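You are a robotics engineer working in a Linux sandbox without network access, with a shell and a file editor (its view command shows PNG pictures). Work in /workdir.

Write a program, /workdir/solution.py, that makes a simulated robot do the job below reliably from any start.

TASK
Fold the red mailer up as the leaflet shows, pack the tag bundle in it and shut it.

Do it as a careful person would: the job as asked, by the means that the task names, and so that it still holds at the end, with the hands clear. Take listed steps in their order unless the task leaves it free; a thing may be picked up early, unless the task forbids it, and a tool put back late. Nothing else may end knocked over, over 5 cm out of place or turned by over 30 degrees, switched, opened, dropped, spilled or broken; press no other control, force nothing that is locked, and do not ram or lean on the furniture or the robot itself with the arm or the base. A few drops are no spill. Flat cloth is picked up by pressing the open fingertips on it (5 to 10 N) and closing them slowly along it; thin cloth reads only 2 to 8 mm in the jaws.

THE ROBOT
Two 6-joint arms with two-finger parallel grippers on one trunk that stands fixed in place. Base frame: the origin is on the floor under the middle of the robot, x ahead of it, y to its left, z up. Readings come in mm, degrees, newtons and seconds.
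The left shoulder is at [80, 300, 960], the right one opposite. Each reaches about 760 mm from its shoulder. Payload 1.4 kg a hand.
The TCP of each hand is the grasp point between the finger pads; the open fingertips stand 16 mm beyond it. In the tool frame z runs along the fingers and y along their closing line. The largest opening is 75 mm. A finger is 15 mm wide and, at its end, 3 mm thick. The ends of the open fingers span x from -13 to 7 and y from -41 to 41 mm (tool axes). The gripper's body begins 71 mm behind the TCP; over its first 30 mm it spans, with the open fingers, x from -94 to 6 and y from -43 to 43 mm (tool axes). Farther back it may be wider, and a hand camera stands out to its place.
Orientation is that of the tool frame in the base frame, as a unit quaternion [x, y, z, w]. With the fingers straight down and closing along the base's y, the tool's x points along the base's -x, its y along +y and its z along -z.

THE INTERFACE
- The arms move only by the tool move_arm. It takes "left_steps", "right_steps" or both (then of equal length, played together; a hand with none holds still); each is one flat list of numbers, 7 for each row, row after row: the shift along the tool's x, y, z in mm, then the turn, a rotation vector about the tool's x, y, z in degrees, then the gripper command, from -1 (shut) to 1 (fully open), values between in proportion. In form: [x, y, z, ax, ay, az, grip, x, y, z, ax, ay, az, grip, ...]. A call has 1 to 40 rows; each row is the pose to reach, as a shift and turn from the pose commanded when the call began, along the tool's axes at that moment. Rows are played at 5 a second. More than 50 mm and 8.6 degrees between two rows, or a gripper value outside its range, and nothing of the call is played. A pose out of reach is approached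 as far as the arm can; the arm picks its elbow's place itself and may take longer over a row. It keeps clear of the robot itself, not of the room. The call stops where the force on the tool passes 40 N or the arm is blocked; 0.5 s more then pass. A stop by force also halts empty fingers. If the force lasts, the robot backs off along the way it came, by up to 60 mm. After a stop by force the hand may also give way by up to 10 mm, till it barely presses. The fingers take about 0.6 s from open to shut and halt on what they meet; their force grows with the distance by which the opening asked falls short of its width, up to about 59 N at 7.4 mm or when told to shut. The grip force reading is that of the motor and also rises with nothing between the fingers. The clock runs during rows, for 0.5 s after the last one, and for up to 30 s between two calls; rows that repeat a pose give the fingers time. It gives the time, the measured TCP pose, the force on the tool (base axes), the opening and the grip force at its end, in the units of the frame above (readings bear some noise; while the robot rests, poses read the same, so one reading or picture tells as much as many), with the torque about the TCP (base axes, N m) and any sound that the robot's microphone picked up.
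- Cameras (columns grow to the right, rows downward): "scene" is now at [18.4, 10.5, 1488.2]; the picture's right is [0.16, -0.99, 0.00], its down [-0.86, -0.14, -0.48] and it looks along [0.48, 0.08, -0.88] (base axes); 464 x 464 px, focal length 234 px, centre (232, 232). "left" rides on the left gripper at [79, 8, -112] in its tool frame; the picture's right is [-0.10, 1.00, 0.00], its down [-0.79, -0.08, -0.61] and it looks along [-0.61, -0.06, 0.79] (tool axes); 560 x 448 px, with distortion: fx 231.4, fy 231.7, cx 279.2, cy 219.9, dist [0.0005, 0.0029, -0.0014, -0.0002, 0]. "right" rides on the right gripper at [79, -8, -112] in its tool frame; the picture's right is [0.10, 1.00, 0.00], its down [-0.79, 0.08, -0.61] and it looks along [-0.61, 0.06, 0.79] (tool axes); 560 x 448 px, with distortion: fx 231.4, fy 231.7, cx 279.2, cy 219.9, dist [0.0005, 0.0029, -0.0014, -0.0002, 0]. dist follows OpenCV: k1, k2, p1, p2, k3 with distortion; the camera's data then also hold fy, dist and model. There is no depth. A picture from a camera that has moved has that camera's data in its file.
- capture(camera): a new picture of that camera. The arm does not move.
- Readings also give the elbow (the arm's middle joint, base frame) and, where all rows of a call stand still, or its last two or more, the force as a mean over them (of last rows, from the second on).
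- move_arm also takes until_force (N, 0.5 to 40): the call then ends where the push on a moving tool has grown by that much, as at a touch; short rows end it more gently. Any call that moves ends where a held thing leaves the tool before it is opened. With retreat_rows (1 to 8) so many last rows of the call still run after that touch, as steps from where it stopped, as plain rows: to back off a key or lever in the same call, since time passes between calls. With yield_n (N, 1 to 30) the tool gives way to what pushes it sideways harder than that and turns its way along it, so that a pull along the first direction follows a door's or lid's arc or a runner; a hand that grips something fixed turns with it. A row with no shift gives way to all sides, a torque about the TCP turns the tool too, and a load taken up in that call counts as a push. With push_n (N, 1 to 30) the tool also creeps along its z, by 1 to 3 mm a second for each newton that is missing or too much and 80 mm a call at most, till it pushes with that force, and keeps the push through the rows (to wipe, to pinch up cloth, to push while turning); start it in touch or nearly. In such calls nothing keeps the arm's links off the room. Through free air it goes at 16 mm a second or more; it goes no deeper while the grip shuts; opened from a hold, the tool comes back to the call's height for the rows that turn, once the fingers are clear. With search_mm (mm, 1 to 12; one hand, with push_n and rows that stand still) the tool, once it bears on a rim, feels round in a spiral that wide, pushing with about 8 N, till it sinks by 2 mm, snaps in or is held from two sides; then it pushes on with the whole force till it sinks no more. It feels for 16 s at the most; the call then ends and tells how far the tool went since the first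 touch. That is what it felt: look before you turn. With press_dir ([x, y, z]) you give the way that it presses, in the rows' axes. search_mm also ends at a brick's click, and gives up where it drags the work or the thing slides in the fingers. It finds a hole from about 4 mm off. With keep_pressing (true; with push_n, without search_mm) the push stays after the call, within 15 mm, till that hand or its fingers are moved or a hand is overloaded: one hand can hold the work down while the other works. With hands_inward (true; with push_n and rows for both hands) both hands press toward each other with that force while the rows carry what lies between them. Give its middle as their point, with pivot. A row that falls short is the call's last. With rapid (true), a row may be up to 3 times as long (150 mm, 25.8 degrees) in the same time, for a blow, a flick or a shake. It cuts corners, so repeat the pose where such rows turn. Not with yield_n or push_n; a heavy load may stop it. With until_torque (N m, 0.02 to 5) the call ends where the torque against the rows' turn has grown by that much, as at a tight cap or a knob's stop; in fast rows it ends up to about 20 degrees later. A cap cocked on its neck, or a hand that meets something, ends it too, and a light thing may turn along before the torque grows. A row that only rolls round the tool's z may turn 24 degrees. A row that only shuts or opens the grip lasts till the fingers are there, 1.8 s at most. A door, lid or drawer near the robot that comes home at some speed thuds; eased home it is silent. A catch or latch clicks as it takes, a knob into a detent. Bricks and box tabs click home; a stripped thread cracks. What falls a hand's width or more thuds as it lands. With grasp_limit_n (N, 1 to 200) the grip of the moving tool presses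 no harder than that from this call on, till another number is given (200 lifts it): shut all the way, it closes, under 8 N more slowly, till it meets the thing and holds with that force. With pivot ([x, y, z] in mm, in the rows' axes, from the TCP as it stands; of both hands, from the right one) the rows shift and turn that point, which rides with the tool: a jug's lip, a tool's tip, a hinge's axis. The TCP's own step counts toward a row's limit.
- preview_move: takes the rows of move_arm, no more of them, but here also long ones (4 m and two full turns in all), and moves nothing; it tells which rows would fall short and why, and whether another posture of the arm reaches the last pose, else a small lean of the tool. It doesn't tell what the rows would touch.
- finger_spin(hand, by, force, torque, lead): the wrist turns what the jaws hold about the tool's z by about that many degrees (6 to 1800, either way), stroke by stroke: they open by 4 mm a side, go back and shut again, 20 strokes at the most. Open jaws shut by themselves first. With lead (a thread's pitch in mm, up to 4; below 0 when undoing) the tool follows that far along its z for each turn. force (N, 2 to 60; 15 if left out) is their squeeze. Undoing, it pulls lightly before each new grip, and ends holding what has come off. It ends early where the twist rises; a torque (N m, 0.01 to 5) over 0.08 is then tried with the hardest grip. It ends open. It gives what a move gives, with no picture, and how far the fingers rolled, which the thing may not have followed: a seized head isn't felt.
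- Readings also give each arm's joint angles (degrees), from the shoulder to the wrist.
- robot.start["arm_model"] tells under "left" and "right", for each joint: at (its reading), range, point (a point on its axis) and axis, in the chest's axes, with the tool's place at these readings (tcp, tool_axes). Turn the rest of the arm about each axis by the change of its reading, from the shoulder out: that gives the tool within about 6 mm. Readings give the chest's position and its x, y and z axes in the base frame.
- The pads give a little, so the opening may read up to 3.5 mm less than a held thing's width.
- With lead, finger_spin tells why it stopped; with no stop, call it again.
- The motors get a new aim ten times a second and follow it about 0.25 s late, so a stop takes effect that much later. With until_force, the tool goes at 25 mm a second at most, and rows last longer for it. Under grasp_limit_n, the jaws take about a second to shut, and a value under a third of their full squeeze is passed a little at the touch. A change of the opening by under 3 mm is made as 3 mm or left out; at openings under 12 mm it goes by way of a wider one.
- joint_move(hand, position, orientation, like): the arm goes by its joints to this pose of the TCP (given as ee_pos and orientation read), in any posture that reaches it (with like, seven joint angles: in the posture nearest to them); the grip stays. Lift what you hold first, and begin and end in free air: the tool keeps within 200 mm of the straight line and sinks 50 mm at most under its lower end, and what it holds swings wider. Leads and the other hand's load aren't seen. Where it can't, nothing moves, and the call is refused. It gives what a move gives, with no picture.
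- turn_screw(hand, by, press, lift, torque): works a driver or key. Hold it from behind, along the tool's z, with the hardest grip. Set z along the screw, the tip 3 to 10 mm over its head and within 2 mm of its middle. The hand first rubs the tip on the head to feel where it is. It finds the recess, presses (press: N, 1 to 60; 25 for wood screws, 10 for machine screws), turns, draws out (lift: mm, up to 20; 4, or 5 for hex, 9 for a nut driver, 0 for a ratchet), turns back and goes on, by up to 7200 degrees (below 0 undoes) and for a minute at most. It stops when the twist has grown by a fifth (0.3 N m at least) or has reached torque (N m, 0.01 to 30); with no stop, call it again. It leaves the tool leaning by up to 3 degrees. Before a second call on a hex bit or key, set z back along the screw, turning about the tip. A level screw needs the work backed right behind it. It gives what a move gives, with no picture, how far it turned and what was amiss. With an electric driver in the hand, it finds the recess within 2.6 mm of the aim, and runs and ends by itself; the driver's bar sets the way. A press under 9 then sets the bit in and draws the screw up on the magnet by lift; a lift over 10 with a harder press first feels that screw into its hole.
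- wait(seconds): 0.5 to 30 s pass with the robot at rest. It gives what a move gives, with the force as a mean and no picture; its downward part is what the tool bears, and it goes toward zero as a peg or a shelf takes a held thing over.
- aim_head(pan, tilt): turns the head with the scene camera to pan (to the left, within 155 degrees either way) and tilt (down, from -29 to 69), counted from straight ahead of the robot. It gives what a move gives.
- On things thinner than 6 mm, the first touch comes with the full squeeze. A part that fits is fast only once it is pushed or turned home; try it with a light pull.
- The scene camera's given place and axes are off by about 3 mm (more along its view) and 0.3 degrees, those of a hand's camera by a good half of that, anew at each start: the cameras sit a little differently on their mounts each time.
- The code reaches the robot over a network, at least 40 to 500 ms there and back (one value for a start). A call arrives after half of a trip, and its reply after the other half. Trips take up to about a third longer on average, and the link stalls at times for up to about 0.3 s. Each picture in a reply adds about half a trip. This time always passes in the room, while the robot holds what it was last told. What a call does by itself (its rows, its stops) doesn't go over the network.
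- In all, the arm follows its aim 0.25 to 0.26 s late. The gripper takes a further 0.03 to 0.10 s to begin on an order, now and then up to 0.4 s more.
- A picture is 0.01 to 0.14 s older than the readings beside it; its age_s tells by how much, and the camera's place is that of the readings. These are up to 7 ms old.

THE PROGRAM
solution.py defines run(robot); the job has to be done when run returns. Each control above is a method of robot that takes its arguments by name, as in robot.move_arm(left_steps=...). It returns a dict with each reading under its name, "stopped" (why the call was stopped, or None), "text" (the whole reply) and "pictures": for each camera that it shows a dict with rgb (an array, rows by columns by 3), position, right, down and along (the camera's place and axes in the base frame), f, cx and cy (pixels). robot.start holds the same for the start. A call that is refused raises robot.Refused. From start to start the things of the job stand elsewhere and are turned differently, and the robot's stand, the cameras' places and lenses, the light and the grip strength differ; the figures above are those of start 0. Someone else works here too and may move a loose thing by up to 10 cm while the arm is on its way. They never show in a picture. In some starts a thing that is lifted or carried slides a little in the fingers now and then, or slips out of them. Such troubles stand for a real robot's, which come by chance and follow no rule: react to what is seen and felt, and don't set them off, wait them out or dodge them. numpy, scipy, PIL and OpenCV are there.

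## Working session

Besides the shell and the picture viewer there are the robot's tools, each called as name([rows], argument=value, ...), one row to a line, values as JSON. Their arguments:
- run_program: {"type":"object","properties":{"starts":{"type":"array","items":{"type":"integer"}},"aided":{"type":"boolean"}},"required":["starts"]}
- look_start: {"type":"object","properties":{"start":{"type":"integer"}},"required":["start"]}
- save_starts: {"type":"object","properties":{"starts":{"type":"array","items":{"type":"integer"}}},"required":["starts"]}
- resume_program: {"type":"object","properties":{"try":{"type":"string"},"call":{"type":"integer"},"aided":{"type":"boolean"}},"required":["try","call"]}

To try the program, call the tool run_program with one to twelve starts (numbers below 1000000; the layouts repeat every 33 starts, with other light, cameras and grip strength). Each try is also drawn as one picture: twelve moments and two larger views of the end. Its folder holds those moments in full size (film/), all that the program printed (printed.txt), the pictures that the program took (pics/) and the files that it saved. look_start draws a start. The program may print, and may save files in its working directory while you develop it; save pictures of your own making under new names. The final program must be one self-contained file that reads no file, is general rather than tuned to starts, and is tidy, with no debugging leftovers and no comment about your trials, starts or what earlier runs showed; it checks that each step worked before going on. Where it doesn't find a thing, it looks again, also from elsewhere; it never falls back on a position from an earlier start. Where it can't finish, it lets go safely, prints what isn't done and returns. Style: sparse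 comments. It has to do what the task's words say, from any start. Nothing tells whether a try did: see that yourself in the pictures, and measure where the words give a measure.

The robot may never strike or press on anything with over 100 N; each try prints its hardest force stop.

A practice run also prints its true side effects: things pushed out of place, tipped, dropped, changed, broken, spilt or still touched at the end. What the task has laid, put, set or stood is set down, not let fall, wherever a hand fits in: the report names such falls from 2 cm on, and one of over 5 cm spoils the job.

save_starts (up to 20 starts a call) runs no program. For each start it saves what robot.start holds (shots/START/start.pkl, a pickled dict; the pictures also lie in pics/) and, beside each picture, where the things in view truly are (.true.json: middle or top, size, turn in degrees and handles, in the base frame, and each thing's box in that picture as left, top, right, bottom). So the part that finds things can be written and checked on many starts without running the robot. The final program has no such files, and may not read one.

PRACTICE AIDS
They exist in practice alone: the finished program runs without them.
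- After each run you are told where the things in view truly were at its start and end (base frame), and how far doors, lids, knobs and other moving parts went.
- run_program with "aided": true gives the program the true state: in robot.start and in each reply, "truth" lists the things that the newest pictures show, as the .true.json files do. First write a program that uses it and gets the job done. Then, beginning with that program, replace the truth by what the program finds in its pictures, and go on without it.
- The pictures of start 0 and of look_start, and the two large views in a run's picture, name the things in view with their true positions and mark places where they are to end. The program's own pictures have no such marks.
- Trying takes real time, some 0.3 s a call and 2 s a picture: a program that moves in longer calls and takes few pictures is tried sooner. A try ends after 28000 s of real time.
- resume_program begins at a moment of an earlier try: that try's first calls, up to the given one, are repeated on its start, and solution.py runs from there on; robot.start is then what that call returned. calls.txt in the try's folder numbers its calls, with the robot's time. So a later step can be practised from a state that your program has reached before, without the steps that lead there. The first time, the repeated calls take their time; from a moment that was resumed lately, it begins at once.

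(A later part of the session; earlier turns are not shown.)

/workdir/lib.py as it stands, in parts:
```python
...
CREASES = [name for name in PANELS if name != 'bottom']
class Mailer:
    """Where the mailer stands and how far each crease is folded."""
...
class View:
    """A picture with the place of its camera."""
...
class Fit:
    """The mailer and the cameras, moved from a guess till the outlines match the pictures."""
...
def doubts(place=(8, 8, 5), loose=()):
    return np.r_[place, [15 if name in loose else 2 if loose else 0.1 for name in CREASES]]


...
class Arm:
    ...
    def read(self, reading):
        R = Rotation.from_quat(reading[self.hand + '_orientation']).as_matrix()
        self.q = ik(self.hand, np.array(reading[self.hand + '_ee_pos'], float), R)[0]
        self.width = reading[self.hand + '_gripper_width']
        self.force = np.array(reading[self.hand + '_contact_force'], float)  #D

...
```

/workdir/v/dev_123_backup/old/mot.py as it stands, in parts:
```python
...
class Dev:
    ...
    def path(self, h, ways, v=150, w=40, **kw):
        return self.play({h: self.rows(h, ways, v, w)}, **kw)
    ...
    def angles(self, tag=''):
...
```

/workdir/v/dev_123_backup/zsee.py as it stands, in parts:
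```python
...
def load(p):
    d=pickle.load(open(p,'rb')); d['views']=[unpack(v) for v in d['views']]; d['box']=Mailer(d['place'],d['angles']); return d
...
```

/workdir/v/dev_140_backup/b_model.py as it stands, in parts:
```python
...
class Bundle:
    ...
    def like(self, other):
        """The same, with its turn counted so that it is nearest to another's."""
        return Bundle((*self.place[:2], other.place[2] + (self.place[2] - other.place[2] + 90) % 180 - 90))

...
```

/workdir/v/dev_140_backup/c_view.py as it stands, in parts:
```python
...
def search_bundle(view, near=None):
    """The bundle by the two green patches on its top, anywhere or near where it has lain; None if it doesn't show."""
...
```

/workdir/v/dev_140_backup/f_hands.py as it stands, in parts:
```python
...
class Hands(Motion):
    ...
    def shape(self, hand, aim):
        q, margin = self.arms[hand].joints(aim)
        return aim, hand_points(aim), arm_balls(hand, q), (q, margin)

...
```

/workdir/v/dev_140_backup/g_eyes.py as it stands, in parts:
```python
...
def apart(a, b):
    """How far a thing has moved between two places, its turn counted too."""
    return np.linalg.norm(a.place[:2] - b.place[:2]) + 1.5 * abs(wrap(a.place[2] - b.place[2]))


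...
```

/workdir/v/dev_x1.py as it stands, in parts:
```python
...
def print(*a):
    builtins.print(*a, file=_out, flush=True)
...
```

View /workdir/runs/140_start2805/film.png

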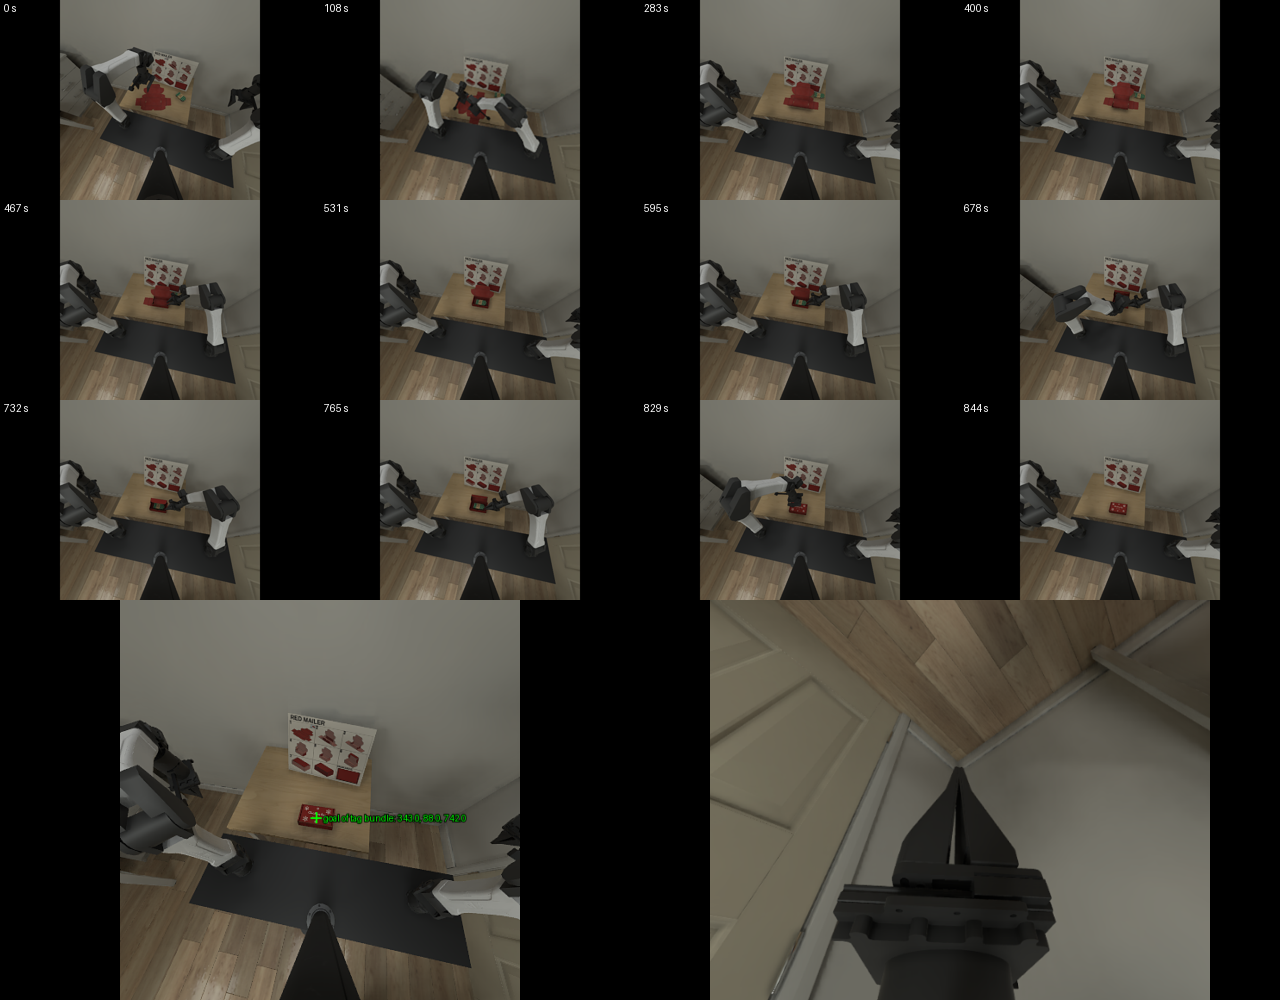

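```bash
cd /workdir && ls runs/140_start2805/pics | sort -n | tail -32 | tr '\n' ' '; tail -75 runs/140_start2805/calls.txt | tr '\n' ';' | cut -c1-1800; cat sheet.py | head -20
```

```text
440_right.json 440_right.png 445_scene.json 445_scene.png 446_right.json 446_right.png 448_scene.json 448_scene.png 449_right.json 449_right.png 456_scene.json 456_scene.png 457_left.json 457_left.png 458_right.json 458_right.png 461_scene.json 461_scene.png 462_left.json 462_left.png 463_right.json 463_right.png 473_scene.json 473_scene.png 474_left.json 474_left.png 477_scene.json 477_scene.png 478_right.json 478_right.png 480_scene.json 480_scene.png 380 678.7 s capture;381 682.5 s move_arm;382 686.1 s move_arm;383 686.1 s capture;384 686.2 s capture;385 686.3 s capture;386 688.1 s move_arm;387 690.3 s move_arm;388 693.5 s move_arm;389 695.6 s move_arm;390 697.2 s move_arm;391 698.9 s move_arm;392 702.4 s move_arm;393 711.0 s wait;394 713.1 s move_arm;395 713.2 s capture;396 713.3 s capture;397 718.7 s move_arm;398 723.2 s move_arm;399 723.2 s capture;400 723.4 s capture;401 728.4 s move_arm;402 732.2 s move_arm;403 732.3 s capture;404 732.4 s capture;405 735.0 s move_arm;406 735.1 s capture;407 735.2 s capture;408 740.1 s move_arm;409 744.1 s move_arm;410 747.7 s wait;411 749.5 s move_arm;412 749.5 s capture;413 749.7 s capture;414 749.8 s capture;415 752.7 s move_arm;416 757.4 s move_arm;417 760.9 s move_arm;418 764.9 s move_arm;419 764.9 s capture;420 765.0 s capture;421 767.6 s move_arm;422 767.7 s capture;423 767.8 s capture;424 772.6 s move_arm;425 778.1 s move_arm;426 783.2 s move_arm;427 789.7 s wait;428 792.5 s move_arm;429 793.7 s move_arm;430 793.7 s capture;431 793.8 s capture;432 793.9 s capture;433 797.4 s move_arm;434 800.8 s move_arm;435 800.8 s capture;436 800.9 s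 capture;437 801.0 s capture;438 803.4 s move_arm;439 805.6 s move_arm;440 808.8 s move_arm;441 810.3 s move_arm;442 812.4 s move_arm;443 814.2 s move_arm;444 817.8 s move_arm;445 826.4 s wait;446 828.6 s move_arm;447 828.6 s capture;448 828.7 s capture;449 834.0 s move_arm;450 838.8 s move_arm;451 838.9 s capture;452 838.9 s capture;453 844.1 s move_arm;454 844.2 s capture;
import sys,glob,pickle,cv2,numpy as np,os
# usage: sheet.py run names... [-c cols] [-s scale] [-r x0,y0,x1,y1]
a=sys.argv[1:]; opt={'-c':3,'-s':1.0,'-r':None,'-o':'v/a.png'}
for k in list(opt):
    if k in a:
        i=a.index(k); opt[k]=a[i+1]; del a[i:i+2]
run=f'runs/{a[0]}' if os.path.isdir(f'runs/{a[0]}') else sorted(glob.glob(f'runs/{a[0]}*'))[-1] if a[0]!='last' else sorted(glob.glob('runs/*'))[-1]
ims=[]
for n in a[1:]:
    fs=sorted(glob.glob(f'{run}/{n}.pkl'),key=os.path.getmtime) or sorted(glob.glob(f'{run}/{n}.png')) or sorted(glob.glob(f'{run}/pics/{n}.png'))
    fs.sort()
    for f in fs:
        im=pickle.load(open(f,'rb'))[0]['rgb'][:,:,::-1].copy() if f.endswith('pkl') else cv2.imread(f)
        if im.shape[:2]==(448,560):
            im=cv2.rotate(im,cv2.ROTATE_180)
            if opt['-r']:
                x0,y0,x1,y1=map(int,opt['-r'].split(',')); im=im[y0:y1,x0:x1]
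        elif im.shape[:2]==(464,464): im=cv2.resize(im[110:334,92:372],(560,448),interpolation=cv2.INTER_CUBIC)
        if ims: im=cv2.resize(im,ims[0].shape[1::-1],interpolation=cv2.INTER_CUBIC)
        else: im=cv2.resize(im,None,fx=float(opt['-s']),fy=float(opt['-s']),interpolation=cv2.INTER_CUBIC)
```

```bash
cd /workdir && ls runs/140_start2805/pics | grep png | sort -n | tail -42 | head -26 | tr '\n' ' '
```

```text
378_left.png 379_right.png 385_scene.png 386_left.png 387_right.png 391_scene.png 393_scene.png 394_right.png 396_scene.png 397_right.png 404_scene.png 405_left.png 406_right.png 409_scene.png 410_left.png 411_right.png 421_scene.png 422_left.png 425_scene.png 426_right.png 429_scene.png 430_right.png 432_scene.png 433_right.png 438_scene.png 439_left.png 
```

```bash
cd /workdir && python3 sheet.py 140_start2805 396_scene 404_scene 405_left 406_right 409_scene 410_left 411_right 421_scene 422_left 425_scene 426_right 440_right -c 4 -s 0.7
```

```text
(no output)
```

View /workdir/v/a.png

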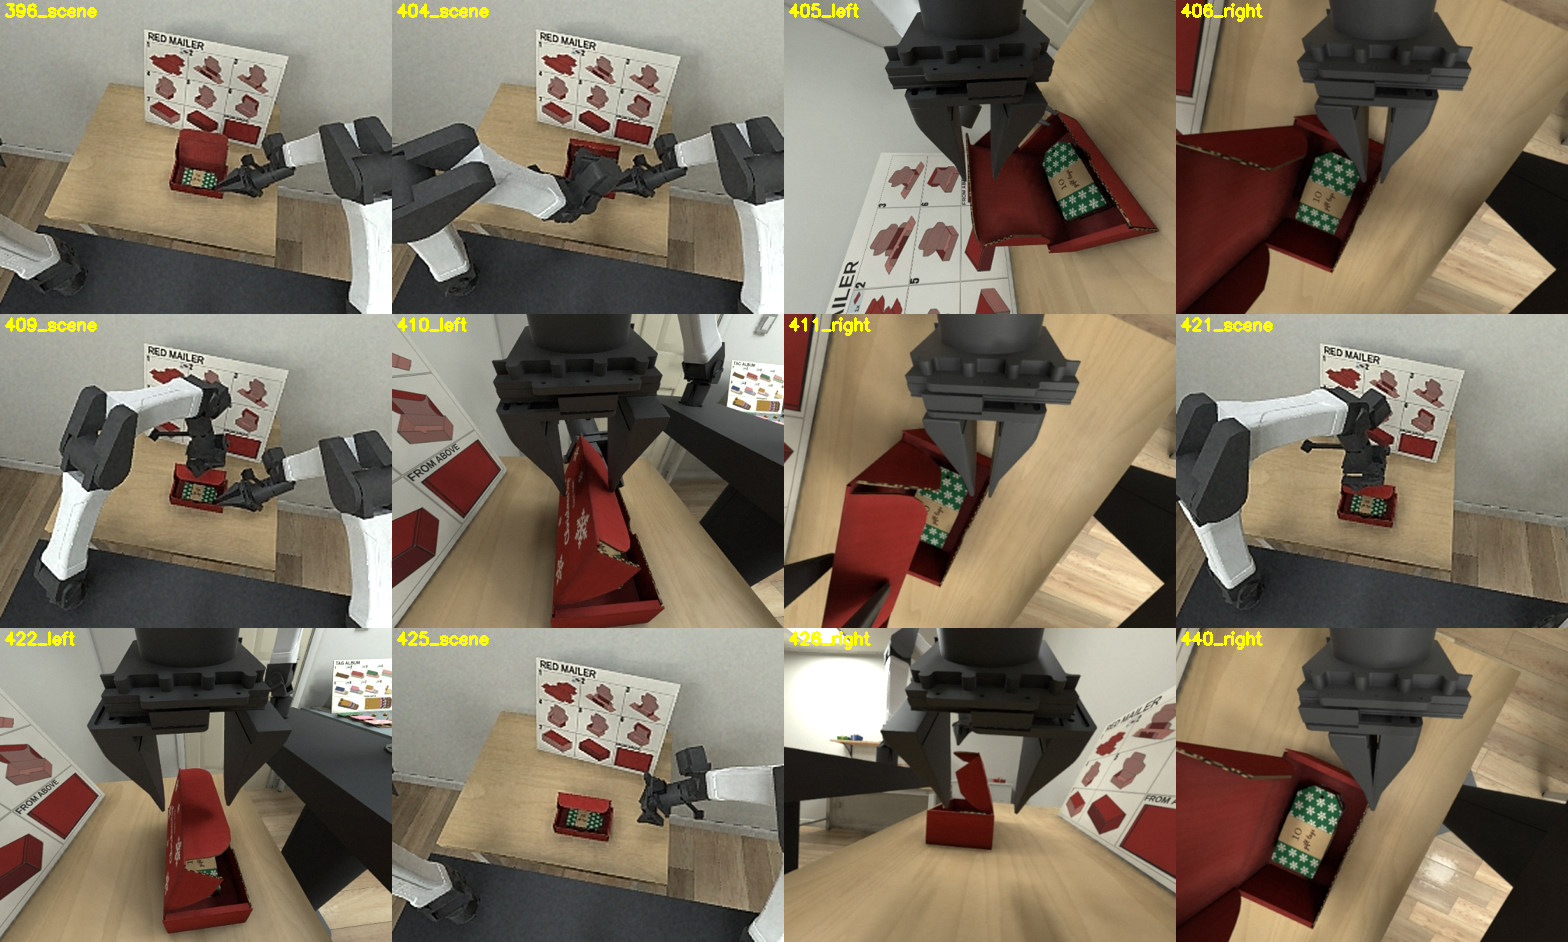

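```bash
cd /workdir && python3 - <<'E'
import cv2,numpy as np
d='runs/140_start2805/pics/'
def crop(n,x0,y0,x1,y1):
    im=cv2.rotate(cv2.imread(d+n+'.png'),cv2.ROTATE_180)[y0:y1,x0:x1]
    im=cv2.resize(im,(480,480),interpolation=cv2.INTER_CUBIC); im=(255*(im/255.)**0.7).astype(np.uint8); cv2.putText(im,n,(5,20),0,0.7,(0,255,255),2); return im
cv2.imwrite('v/a.png',np.vstack([np.hstack([crop('406_right',60,130,330,400),crop('410_left',150,170,428,448),crop('411_right',60,140,330,410)]),np.hstack([crop('422_left',160,190,418,448),crop('426_right',170,160,340,330),crop('405_left',250,130,540,420)])]))
E
sed -n 1,60p dev/c_view.py; grep -n "class Fit" -A62 dev/c_view.py | head -110
```

```text
# ---------------------------------------------------------------- pictures

class View:
    """A picture with the place of its camera."""

    def __init__(self, picture):
        self.rgb = picture['rgb'].astype(np.float32)
        u, _, vt = np.linalg.svd(np.column_stack([picture[k] for k in ('right', 'down', 'along')]))
        self.position, self.axes = np.array(picture['position'], float), u @ vt
        self.focal = vec(picture['f'], picture.get('fy', picture['f']))
        self.centre = vec(picture['cx'], picture['cy'])
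        self.dist = picture.get('dist', np.zeros(5))
        self.smooth = cv2.GaussianBlur(self.rgb, (0, 0), 0.5)
        self.red = reddish(self.smooth)
        self.hidden = np.zeros(self.red.shape, np.uint8)
        self.doubt = 1.0, 0.15  # of its place, in mm and degrees
        self.camera = self.mount = None

    def nudged(self, by):
        view = copy.copy(self)
        view.position, view.axes = self.position + by[:3], spin(by[3:6]) @ self.axes
        return view

    def project(self, points):
        c = (points - self.position) @ self.axes
        z = np.where(c[..., 2] > 15, c[..., 2], np.nan)
        x, y = c[..., 0] / z, c[..., 1] / z
        k1, k2, p1, p2, k3 = self.dist
        r2 = np.minimum(x * x + y * y, 4)
        k = 1 + r2 * (k1 + r2 * (k2 + r2 * k3))
        xy = np.stack([x * k + 2 * p1 * x * y + p2 * (r2 + 2 * x * x), y * k + p1 * (r2 + 2 * y * y) + 2 * p2 * x * y], -1)
        return xy * self.focal + self.centre

    def shows(self, px, margin=4):
        h, w = self.red.shape
        px = np.nan_to_num(px)
        inside = (px[..., 0] > margin) & (px[..., 0] < w - margin) & (px[..., 1] > margin) & (px[..., 1] < h - margin)
        return inside & (self.hidden[px[..., 1].clip(0, h - 1).astype(int), px[..., 0].clip(0, w - 1).astype(int)] == 0)

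    def paint(self, pieces):
        """The pixels that convex pieces cover, each given by points."""
        mask = np.zeros(self.red.shape, np.uint8)
        for px in map(self.project, pieces):
            px = px[np.isfinite(px[:, 0])]
            if len(px) > 2:
                cv2.fillConvexPoly(mask, cv2.convexHull(np.round(px * 8).astype(np.int32)), 1, shift=3)
        return mask

    def from_above(self, image, xs, ys, z=TABLE):
        """An image laid out on a level plane: rows along x, columns along y."""
        x, y = np.meshgrid(xs, ys, indexing='ij')
        px = np.nan_to_num(self.project(np.stack([x, y, np.full(x.shape, z)], -1)), nan=-9).astype(np.float32)
        return cv2.remap(image.astype(np.float32), px[..., 0], px[..., 1], cv2.INTER_LINEAR)

    def votes(self, mask):
        return (2.0 * mask - 1) * (self.hidden == 0)


147:class Fit:
148-    """The mailer and the cameras, moved from a guess till the outlines match the pictures."""
149-
150-    def __init__(self, views, guess, doubt, reaches=(24, 24, 16, 16, 10, 6, 4, 3, 2)):
151-        size = len(doubt)
152-        prior = np.diag(1 / np.concatenate([doubt] + [[*np.repeat(view.doubt, 3), 0.3] for view in views]) ** 2)
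153-        x, self.guess, self.mailer, self.views = np.zeros(len(prior)), guess, guess, list(views)
154-        for reach in reaches:
155-            H, pull, misses = prior.copy(), -prior @ x, []
156-            for k, view in enumerate(self.views):
157-                panel, P, px, n = outline(view, self.mailer)
158-                if len(P) < 3:
159-                    continue
160-                span = max(min(reach, int(reach * 1.6 * view.focal[0] / np.linalg.norm(P.mean(0) - view.position))), 2)
161-                miss = edge_offsets(view, px, n, span) - x[size + 7 * k + 6]
162-                ok = np.isfinite(miss)
163-                J = np.zeros((ok.sum(), len(x)))
164-                J[:, :size], J[:, size + 7 * k:size + 7 * k + 7] = slopes(view, self.mailer, panel[ok], P[ok], n[ok])
165-                scale = max(span / 4, 0.6)
166-                weight = 1 / (scale ** 2 + miss[ok] ** 2)
167-                H += J.T * weight @ J
168-                pull += J.T * weight @ miss[ok]
169-                misses += list(miss)
170-            x += np.linalg.solve(H, pull)
171-            self.mailer = Mailer(guess.place + x[:3], {name: guess.angles[name] + d for name, d in zip(CREASES, x[3:size])})
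172-            self.views = [view.nudged(x[size + 7 * k:]) for k, view in enumerate(views)]
173-        self.spread = np.linalg.inv(H)
174-        self.matched = int((np.abs(misses) < 1.2).sum())
175-        self.share = self.matched / max(len(misses), 1)
176-
177-    def merit(self):
178-        """The red area that the fitted mailer explains, less the other area that it claims, weighted by the outline's match."""
179-        pieces = [card_points(self.mailer, only=[name]) for name in PANELS]
180-        return (1 + self.share) * sum((view.paint(pieces) * view.votes(view.red)).sum() * np.sum((self.mailer.origin - view.position) ** 2)
181-                                      / view.focal.prod() for view in self.views)
182-
183-
184-def doubts(place=(8, 8, 5), loose=()):
185-    return np.r_[place, [15 if name in loose else 2 if loose else 0.1 for name in CREASES]]
186-
187-
188-def best_match(image, stamp, turns):
189-    """Row, column and turn at which a stamp covers most of an image's votes, with that sum."""
190-    best = -np.inf, None
191-    for turn in turns:
192-        score = cv2.filter2D(image, -1, stamp(turn), borderType=cv2.BORDER_CONSTANT)
193-        best = max(best, (score.max(), (*np.unravel_index(score.argmax(), score.shape), turn)), key=lambda x: x[0])
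194-    return best
195-
196-
197-def stamp_of(pieces, step, radius, rim=0):
198-    size = int(radius / step)
199-    stamp = np.zeros((2 * size + 1, 2 * size + 1), np.uint8)
200-    for piece in pieces:
201-        cv2.fillConvexPoly(stamp, cv2.convexHull(np.round((piece[:, 1::-1] / step + size) * 8).astype(np.int32)), 1, shift=3)
202-    around = cv2.dilate(stamp, np.ones((3, 3), np.uint8), iterations=int(rim / step)) - stamp
203-    return stamp.astype(np.float32) - around
204-
205-
206-def search_mailer(view, mailer, farthest=1000, step=4):
207-    """The place on the table that suits a mailer, folded as this one, best."""
208-    xs, ys = np.arange(0, 1000, step), np.arange(-550, 750, step)
209-    votes, most = view.from_above(view.votes(view.red), xs, ys), 180
```

View /workdir/v/a.png

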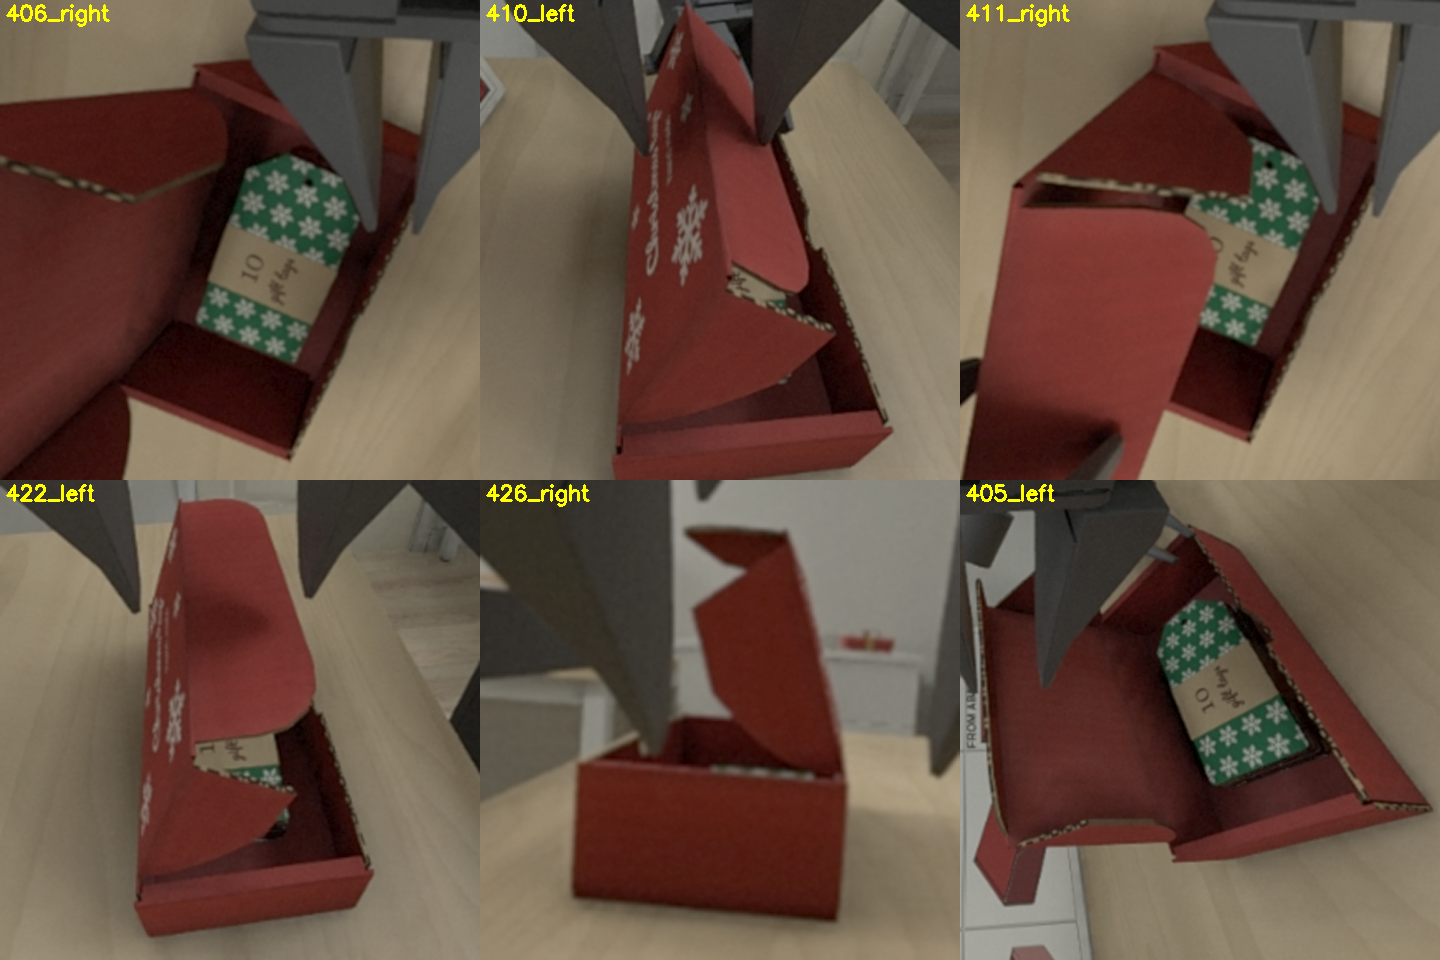

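```bash
cd /workdir && cat > dev/zw.py <<'E'
import sys,json; sys.path.insert(0,'/workdir')
from lib import *
np.set_printoptions(precision=1, suppress=True)
def view(d,n):
    j=json.load(open(f'{d}/pics/{n}.json')); j['rgb']=cv2.imread(f'{d}/pics/{n}.png')[...,::-1]
    for k in ('position','right','down','along','dist'):
        if k in j: j[k]=np.array(j[k],float)
    v=View(j)
    if 'scene' not in n: v.doubt=(12,3)
    g=cv2.GaussianBlur(v.rgb,(0,0),1.5); v.hidden=cv2.dilate(((g.max(2)-g.min(2)<14)&(g.max(2)<130)).astype(np.uint8),np.ones((3,3),np.uint8))
    return v
if __name__=='__main__':
  d='runs/140_start2805'; print(open(d+'/pics/411_right.json').read()[:400])
  base={n:90 for n in CREASES}; loose={'lid','tuck',('wing',1),('wing',-1)}
  for names,place,lid,tuck in ((('385_scene','386_left','387_right'),(410,76,-90),-8,0),(('396_scene','397_right'),(410,76,-90),-8,0),(('404_scene','405_left','406_right'),(410,76,-90),-6,62),(('409_scene','410_left','411_right'),(410,76,-90),22,105),(('425_scene','426_right'),(345,85,-90),12,78),(('432_scene','433_right'),(345,85,-90),12,78),(('438_scene','439_left','440_right'),(345,85,-90),-3,78),(('461_scene','462_left','463_right'),(345,85,-90),22,105)):
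    vs=[view(d,n) for n in names]; b=Mailer(place,{**base,'lid':lid,'tuck':tuck})
    f=Fit(vs,b,doubts((8,8,5),loose),(40,40,30,24,24,16,16,10,6,4,3,2)); m=f.mailer
    print(names[0],m.place,round(f.share,2),f.matched,{str(k):round(m.angles[k]) for k in sorted(loose,key=str)})
E
python3 dev/zw.py; grep -h " wing slr" runs/1[0-3]*/out.txt | grep -oE "[RL]w=[0-9]+(/[0-9]+)?" | sed 's/=/ /' | awk '{split($2,a,"/"); if (a[1]>76) print $1, a[1]}' | sort | uniq -c | awk '{printf "%s:%s×%s ", $2,$3,$1}'
```

```text
{"position": [373.4, -47.0, 932.9], "right": [0.9086, 0.3947, 0.136], "down": [0.4175, -0.8556, -0.3061], "along": [-0.0044, 0.3349, -0.9423], "f": 231.4, "cx": 279.2, "cy": 219.9, "fy": 231.7, "dist": [0.0005, 0.0029, -0.0014, -0.0002, 0], "model": "radial", "age_s": 0.112}
385_scene [409.   73.1 -91. ] 0.9 526 {"('wing', -1)": 90, "('wing', 1)": 89, 'lid': -8, 'tuck': 2}
396_scene [409.1  73.7 -91.2] 0.93 425 {"('wing', -1)": 91, "('wing', 1)": 90, 'lid': -8, 'tuck': 2}
404_scene [409.1  73.2 -90.9] 0.94 555 {"('wing', -1)": 90, "('wing', 1)": 90, 'lid': -6, 'tuck': 58}
409_scene [408.8  73.4 -91.2] 0.85 534 {"('wing', -1)": 90, "('wing', 1)": 91, 'lid': 15, 'tuck': 115}
425_scene [358.2  86.4 -90.2] 0.96 519 {"('wing', -1)": 91, "('wing', 1)": 93, 'lid': 16, 'tuck': 70}
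432_scene [358.4  86.6 -90.2] 0.93 511 {"('wing', -1)": 90, "('wing', 1)": 89, 'lid': 18, 'tuck': 75}
438_scene [358.9  86.4 -89.9] 0.96 632 {"('wing', -1)": 84, "('wing', 1)": 91, 'lid': -4, 'tuck': 78}
461_scene [357.4  85.9 -90.2] 0.84 554 {"('wing', -1)": 91, "('wing', 1)": 90, 'lid': 13, 'tuck': 116}
Lw:87×1 Lw:88×7 Lw:89×8 Lw:90×6 Lw:91×8 Lw:92×4 Lw:93×5 Lw:94×2 Rw:84×1 Rw:85×1 Rw:87×7 Rw:88×5 Rw:89×3 Rw:90×10 Rw:91×8 Rw:92×9 
```

```bash
cd /workdir && cat > dev/zb.py <<'E'
import sys,glob; sys.path.insert(0,'/workdir/dev')
from zw import *
for d in sys.argv[1:]:
    last=None; out=[]
    names=[f.split('/')[-1][:-4] for f in sorted(glob.glob(d+'/pics/*.png'),key=lambda f:int(f.split('/')[-1].split('_')[0]))]
    for i,n in enumerate(names):
        if 'scene' not in n: continue
        v=view(d,n); v.hidden[:]=0; b=search_bundle(v)
        if b is not None and (last is None or apart(b.like(last),last)>10): out.append(f'{names[i-1]}>{n} {b.place.round()}'); last=b
    print(d,' | '.join(out))
E
python3 dev/zb.py runs/140_start2957 runs/140_start3126 runs/140_start3171
```

```text
runs/140_start2957 474_scene>000_scene [596. -95. 146.] | 028_right>038_scene [ 655. -130. -180.] | 045_right>050_scene [ 674. -129.    0.] | 057_right>062_scene [ 657. -129. -180.] | 197_right>201_scene [ 655. -133.  176.] | 214_right>223_scene [ 655. -130. -178.] | 355_right>360_scene [ 747. -132. -178.] | 362_right>367_scene [ 621. -120. -172.] | 375_right>380_scene [489.  76. -88.]
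runs/140_start3126 417_scene>000_scene [ 499. -139. -156.] | 000_right>003_scene [ 493. -135. -152.] | 028_right>038_scene [ 581. -222. -178.] | 298_right>303_scene [ 653. -188. -178.] | 305_right>310_scene [ 530. -140.  180.] | 318_right>323_scene [421.  82. -88.]
runs/140_start3171 430_scene>000_scene [ 533. -124.  156.] | 027_right>036_scene [ 593. -152.  166.] | 331_right>336_scene [425.  83. -88.]
```

```bash
cd /workdir && python3 - <<'E'
import cv2,glob,numpy as np
rows=[]
for s,lo,hi in ((2957,350,376),(3126,293,319),(3171,318,337)):
    fs=[f for f in sorted(glob.glob(f'runs/140_start{s}/pics/*.png'),key=lambda f:int(f.split('/')[-1].split('_')[0])) if lo<=int(f.split('/')[-1].split('_')[0])<=hi]
    print(s,[f.split('/')[-1][:-4] for f in fs])
E
for s in 3171; do sed -n 295,325p runs/140_start$s/calls.txt | tr '\n' ';'; done
```

```text
2957 ['352_scene', '353_scene', '355_right', '360_scene', '362_right', '367_scene', '368_scene', '370_right', '374_scene', '375_right']
3126 ['295_scene', '296_scene', '298_right', '303_scene', '305_right', '310_scene', '311_scene', '313_right', '317_scene', '318_right']
3171 ['323_scene', '324_scene', '326_right', '330_scene', '331_right', '336_scene', '337_scene']
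295 513.7 s capture;296 513.9 s capture;297 518.4 s move_arm;298 518.4 s capture;299 519.9 s move_arm;300 523.3 s move_arm;301 529.9 s move_arm;302 530.0 s capture;303 530.1 s capture;304 533.3 s move_arm;305 535.0 s move_arm;306 537.6 s move_arm;307 543.3 s move_arm;308 543.3 s capture;309 543.5 s capture;310 547.1 s move_arm;311 547.3 s capture;312 547.4 s capture;313 549.9 s move_arm;314 550.0 s capture;315 550.1 s capture;316 555.4 s move_arm;317 559.4 s move_arm;318 564.6 s move_arm;319 571.1 s wait;320 573.7 s move_arm;321 574.9 s move_arm;322 577.5 s move_arm;323 577.6 s capture;324 577.7 s capture;325 577.8 s capture;
```

```bash
cd /workdir && python3 sheet.py 140_start2957 353_scene 355_right 360_scene 362_right -c 4 -s 0.6 -o v/p1.png; python3 sheet.py 140_start3126 296_scene 298_right 303_scene 305_right -c 4 -s 0.6 -o v/p2.png; python3 - <<'E'
import cv2,glob,numpy as np
fs=[f.split('/')[-1][:-4] for f in sorted(glob.glob('runs/140_start3171/pics/*.png'),key=lambda f:int(f.split('/')[-1].split('_')[0]))]
print(fs[:34]); print([f for f in fs if 300<int(f.split('_')[0])<325])
E
python3 sheet.py 140_start3171 '02[5-9]_*' '03[0-6]_*' -c 4 -s 0.6 -o v/p3.png; python3 -c "
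import cv2,numpy as np
a=[cv2.imread(f'v/p{i}.png') for i in (1,2,3)]; print([x.shape for x in a]); cv2.imwrite('v/a.png',np.vstack([cv2.copyMakeBorder(x,0,0,0,a[0].shape[1]-x.shape[1],0) for x in a]))"
```

```text
['000_scene', '000_left', '000_right', '003_scene', '004_scene', '007_left', '009_left', '012_left', '016_right', '018_right', '021_right', '023_scene', '024_scene', '027_right', '036_scene', '037_scene', '040_left', '043_left', '045_left', '050_right', '053_right', '055_right', '058_scene', '059_scene', '063_scene', '064_left', '065_right', '070_scene', '071_left', '072_right', '075_scene', '076_left', '077_right', '082_scene']
['302_scene', '303_right', '308_scene', '309_left', '310_right', '323_scene', '324_scene']
[(269, 1344, 3), (269, 1344, 3), (269, 672, 3)]
```

View /workdir/v/a.png

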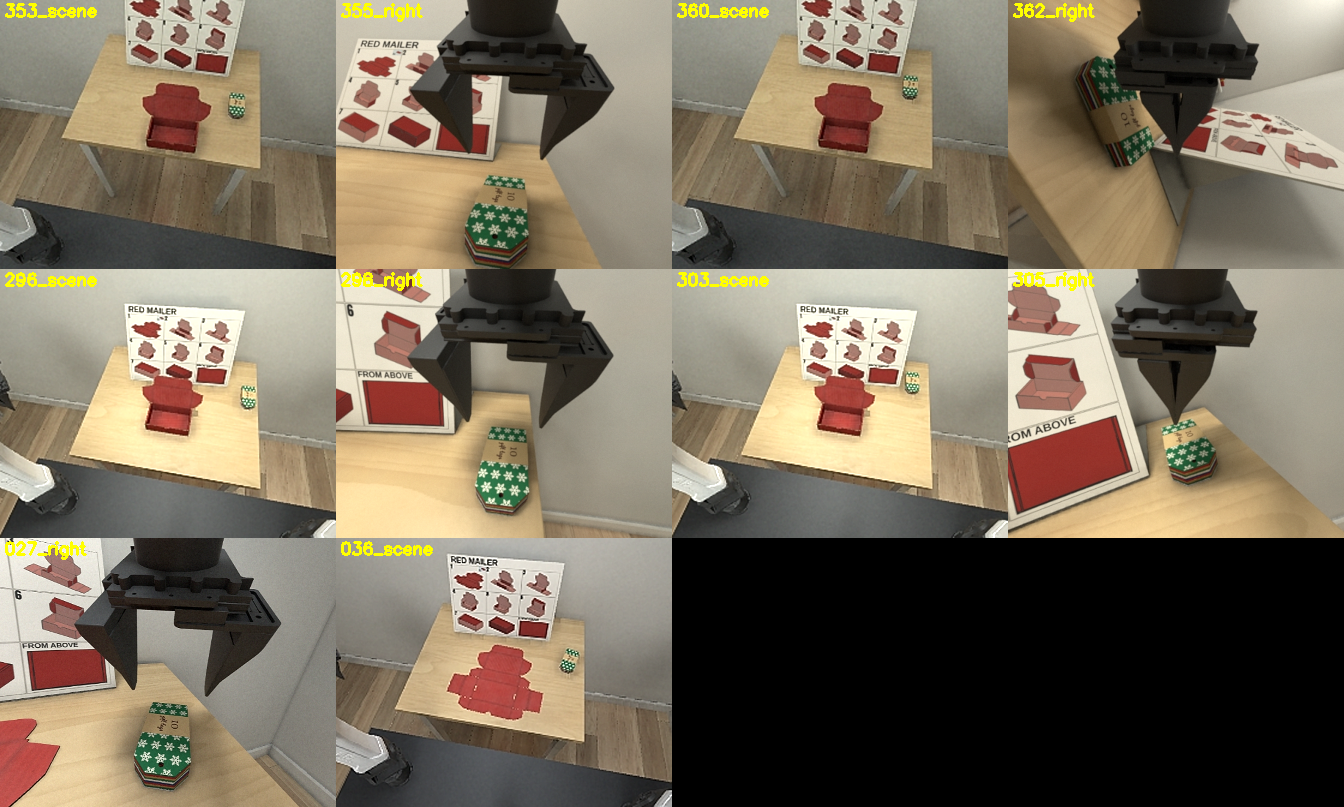

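```bash
cd /workdir && cmp solution.py v/final_140.py && python3 -c "print([l+33*(97+i) for i,l in enumerate((1,5,6,7,11,14,16,18,23,26,29,32))])"
```

```text
[3202, 3239, 3273, 3307, 3344, 3380, 3415, 3450, 3488, 3524, 3560, 3596]
```

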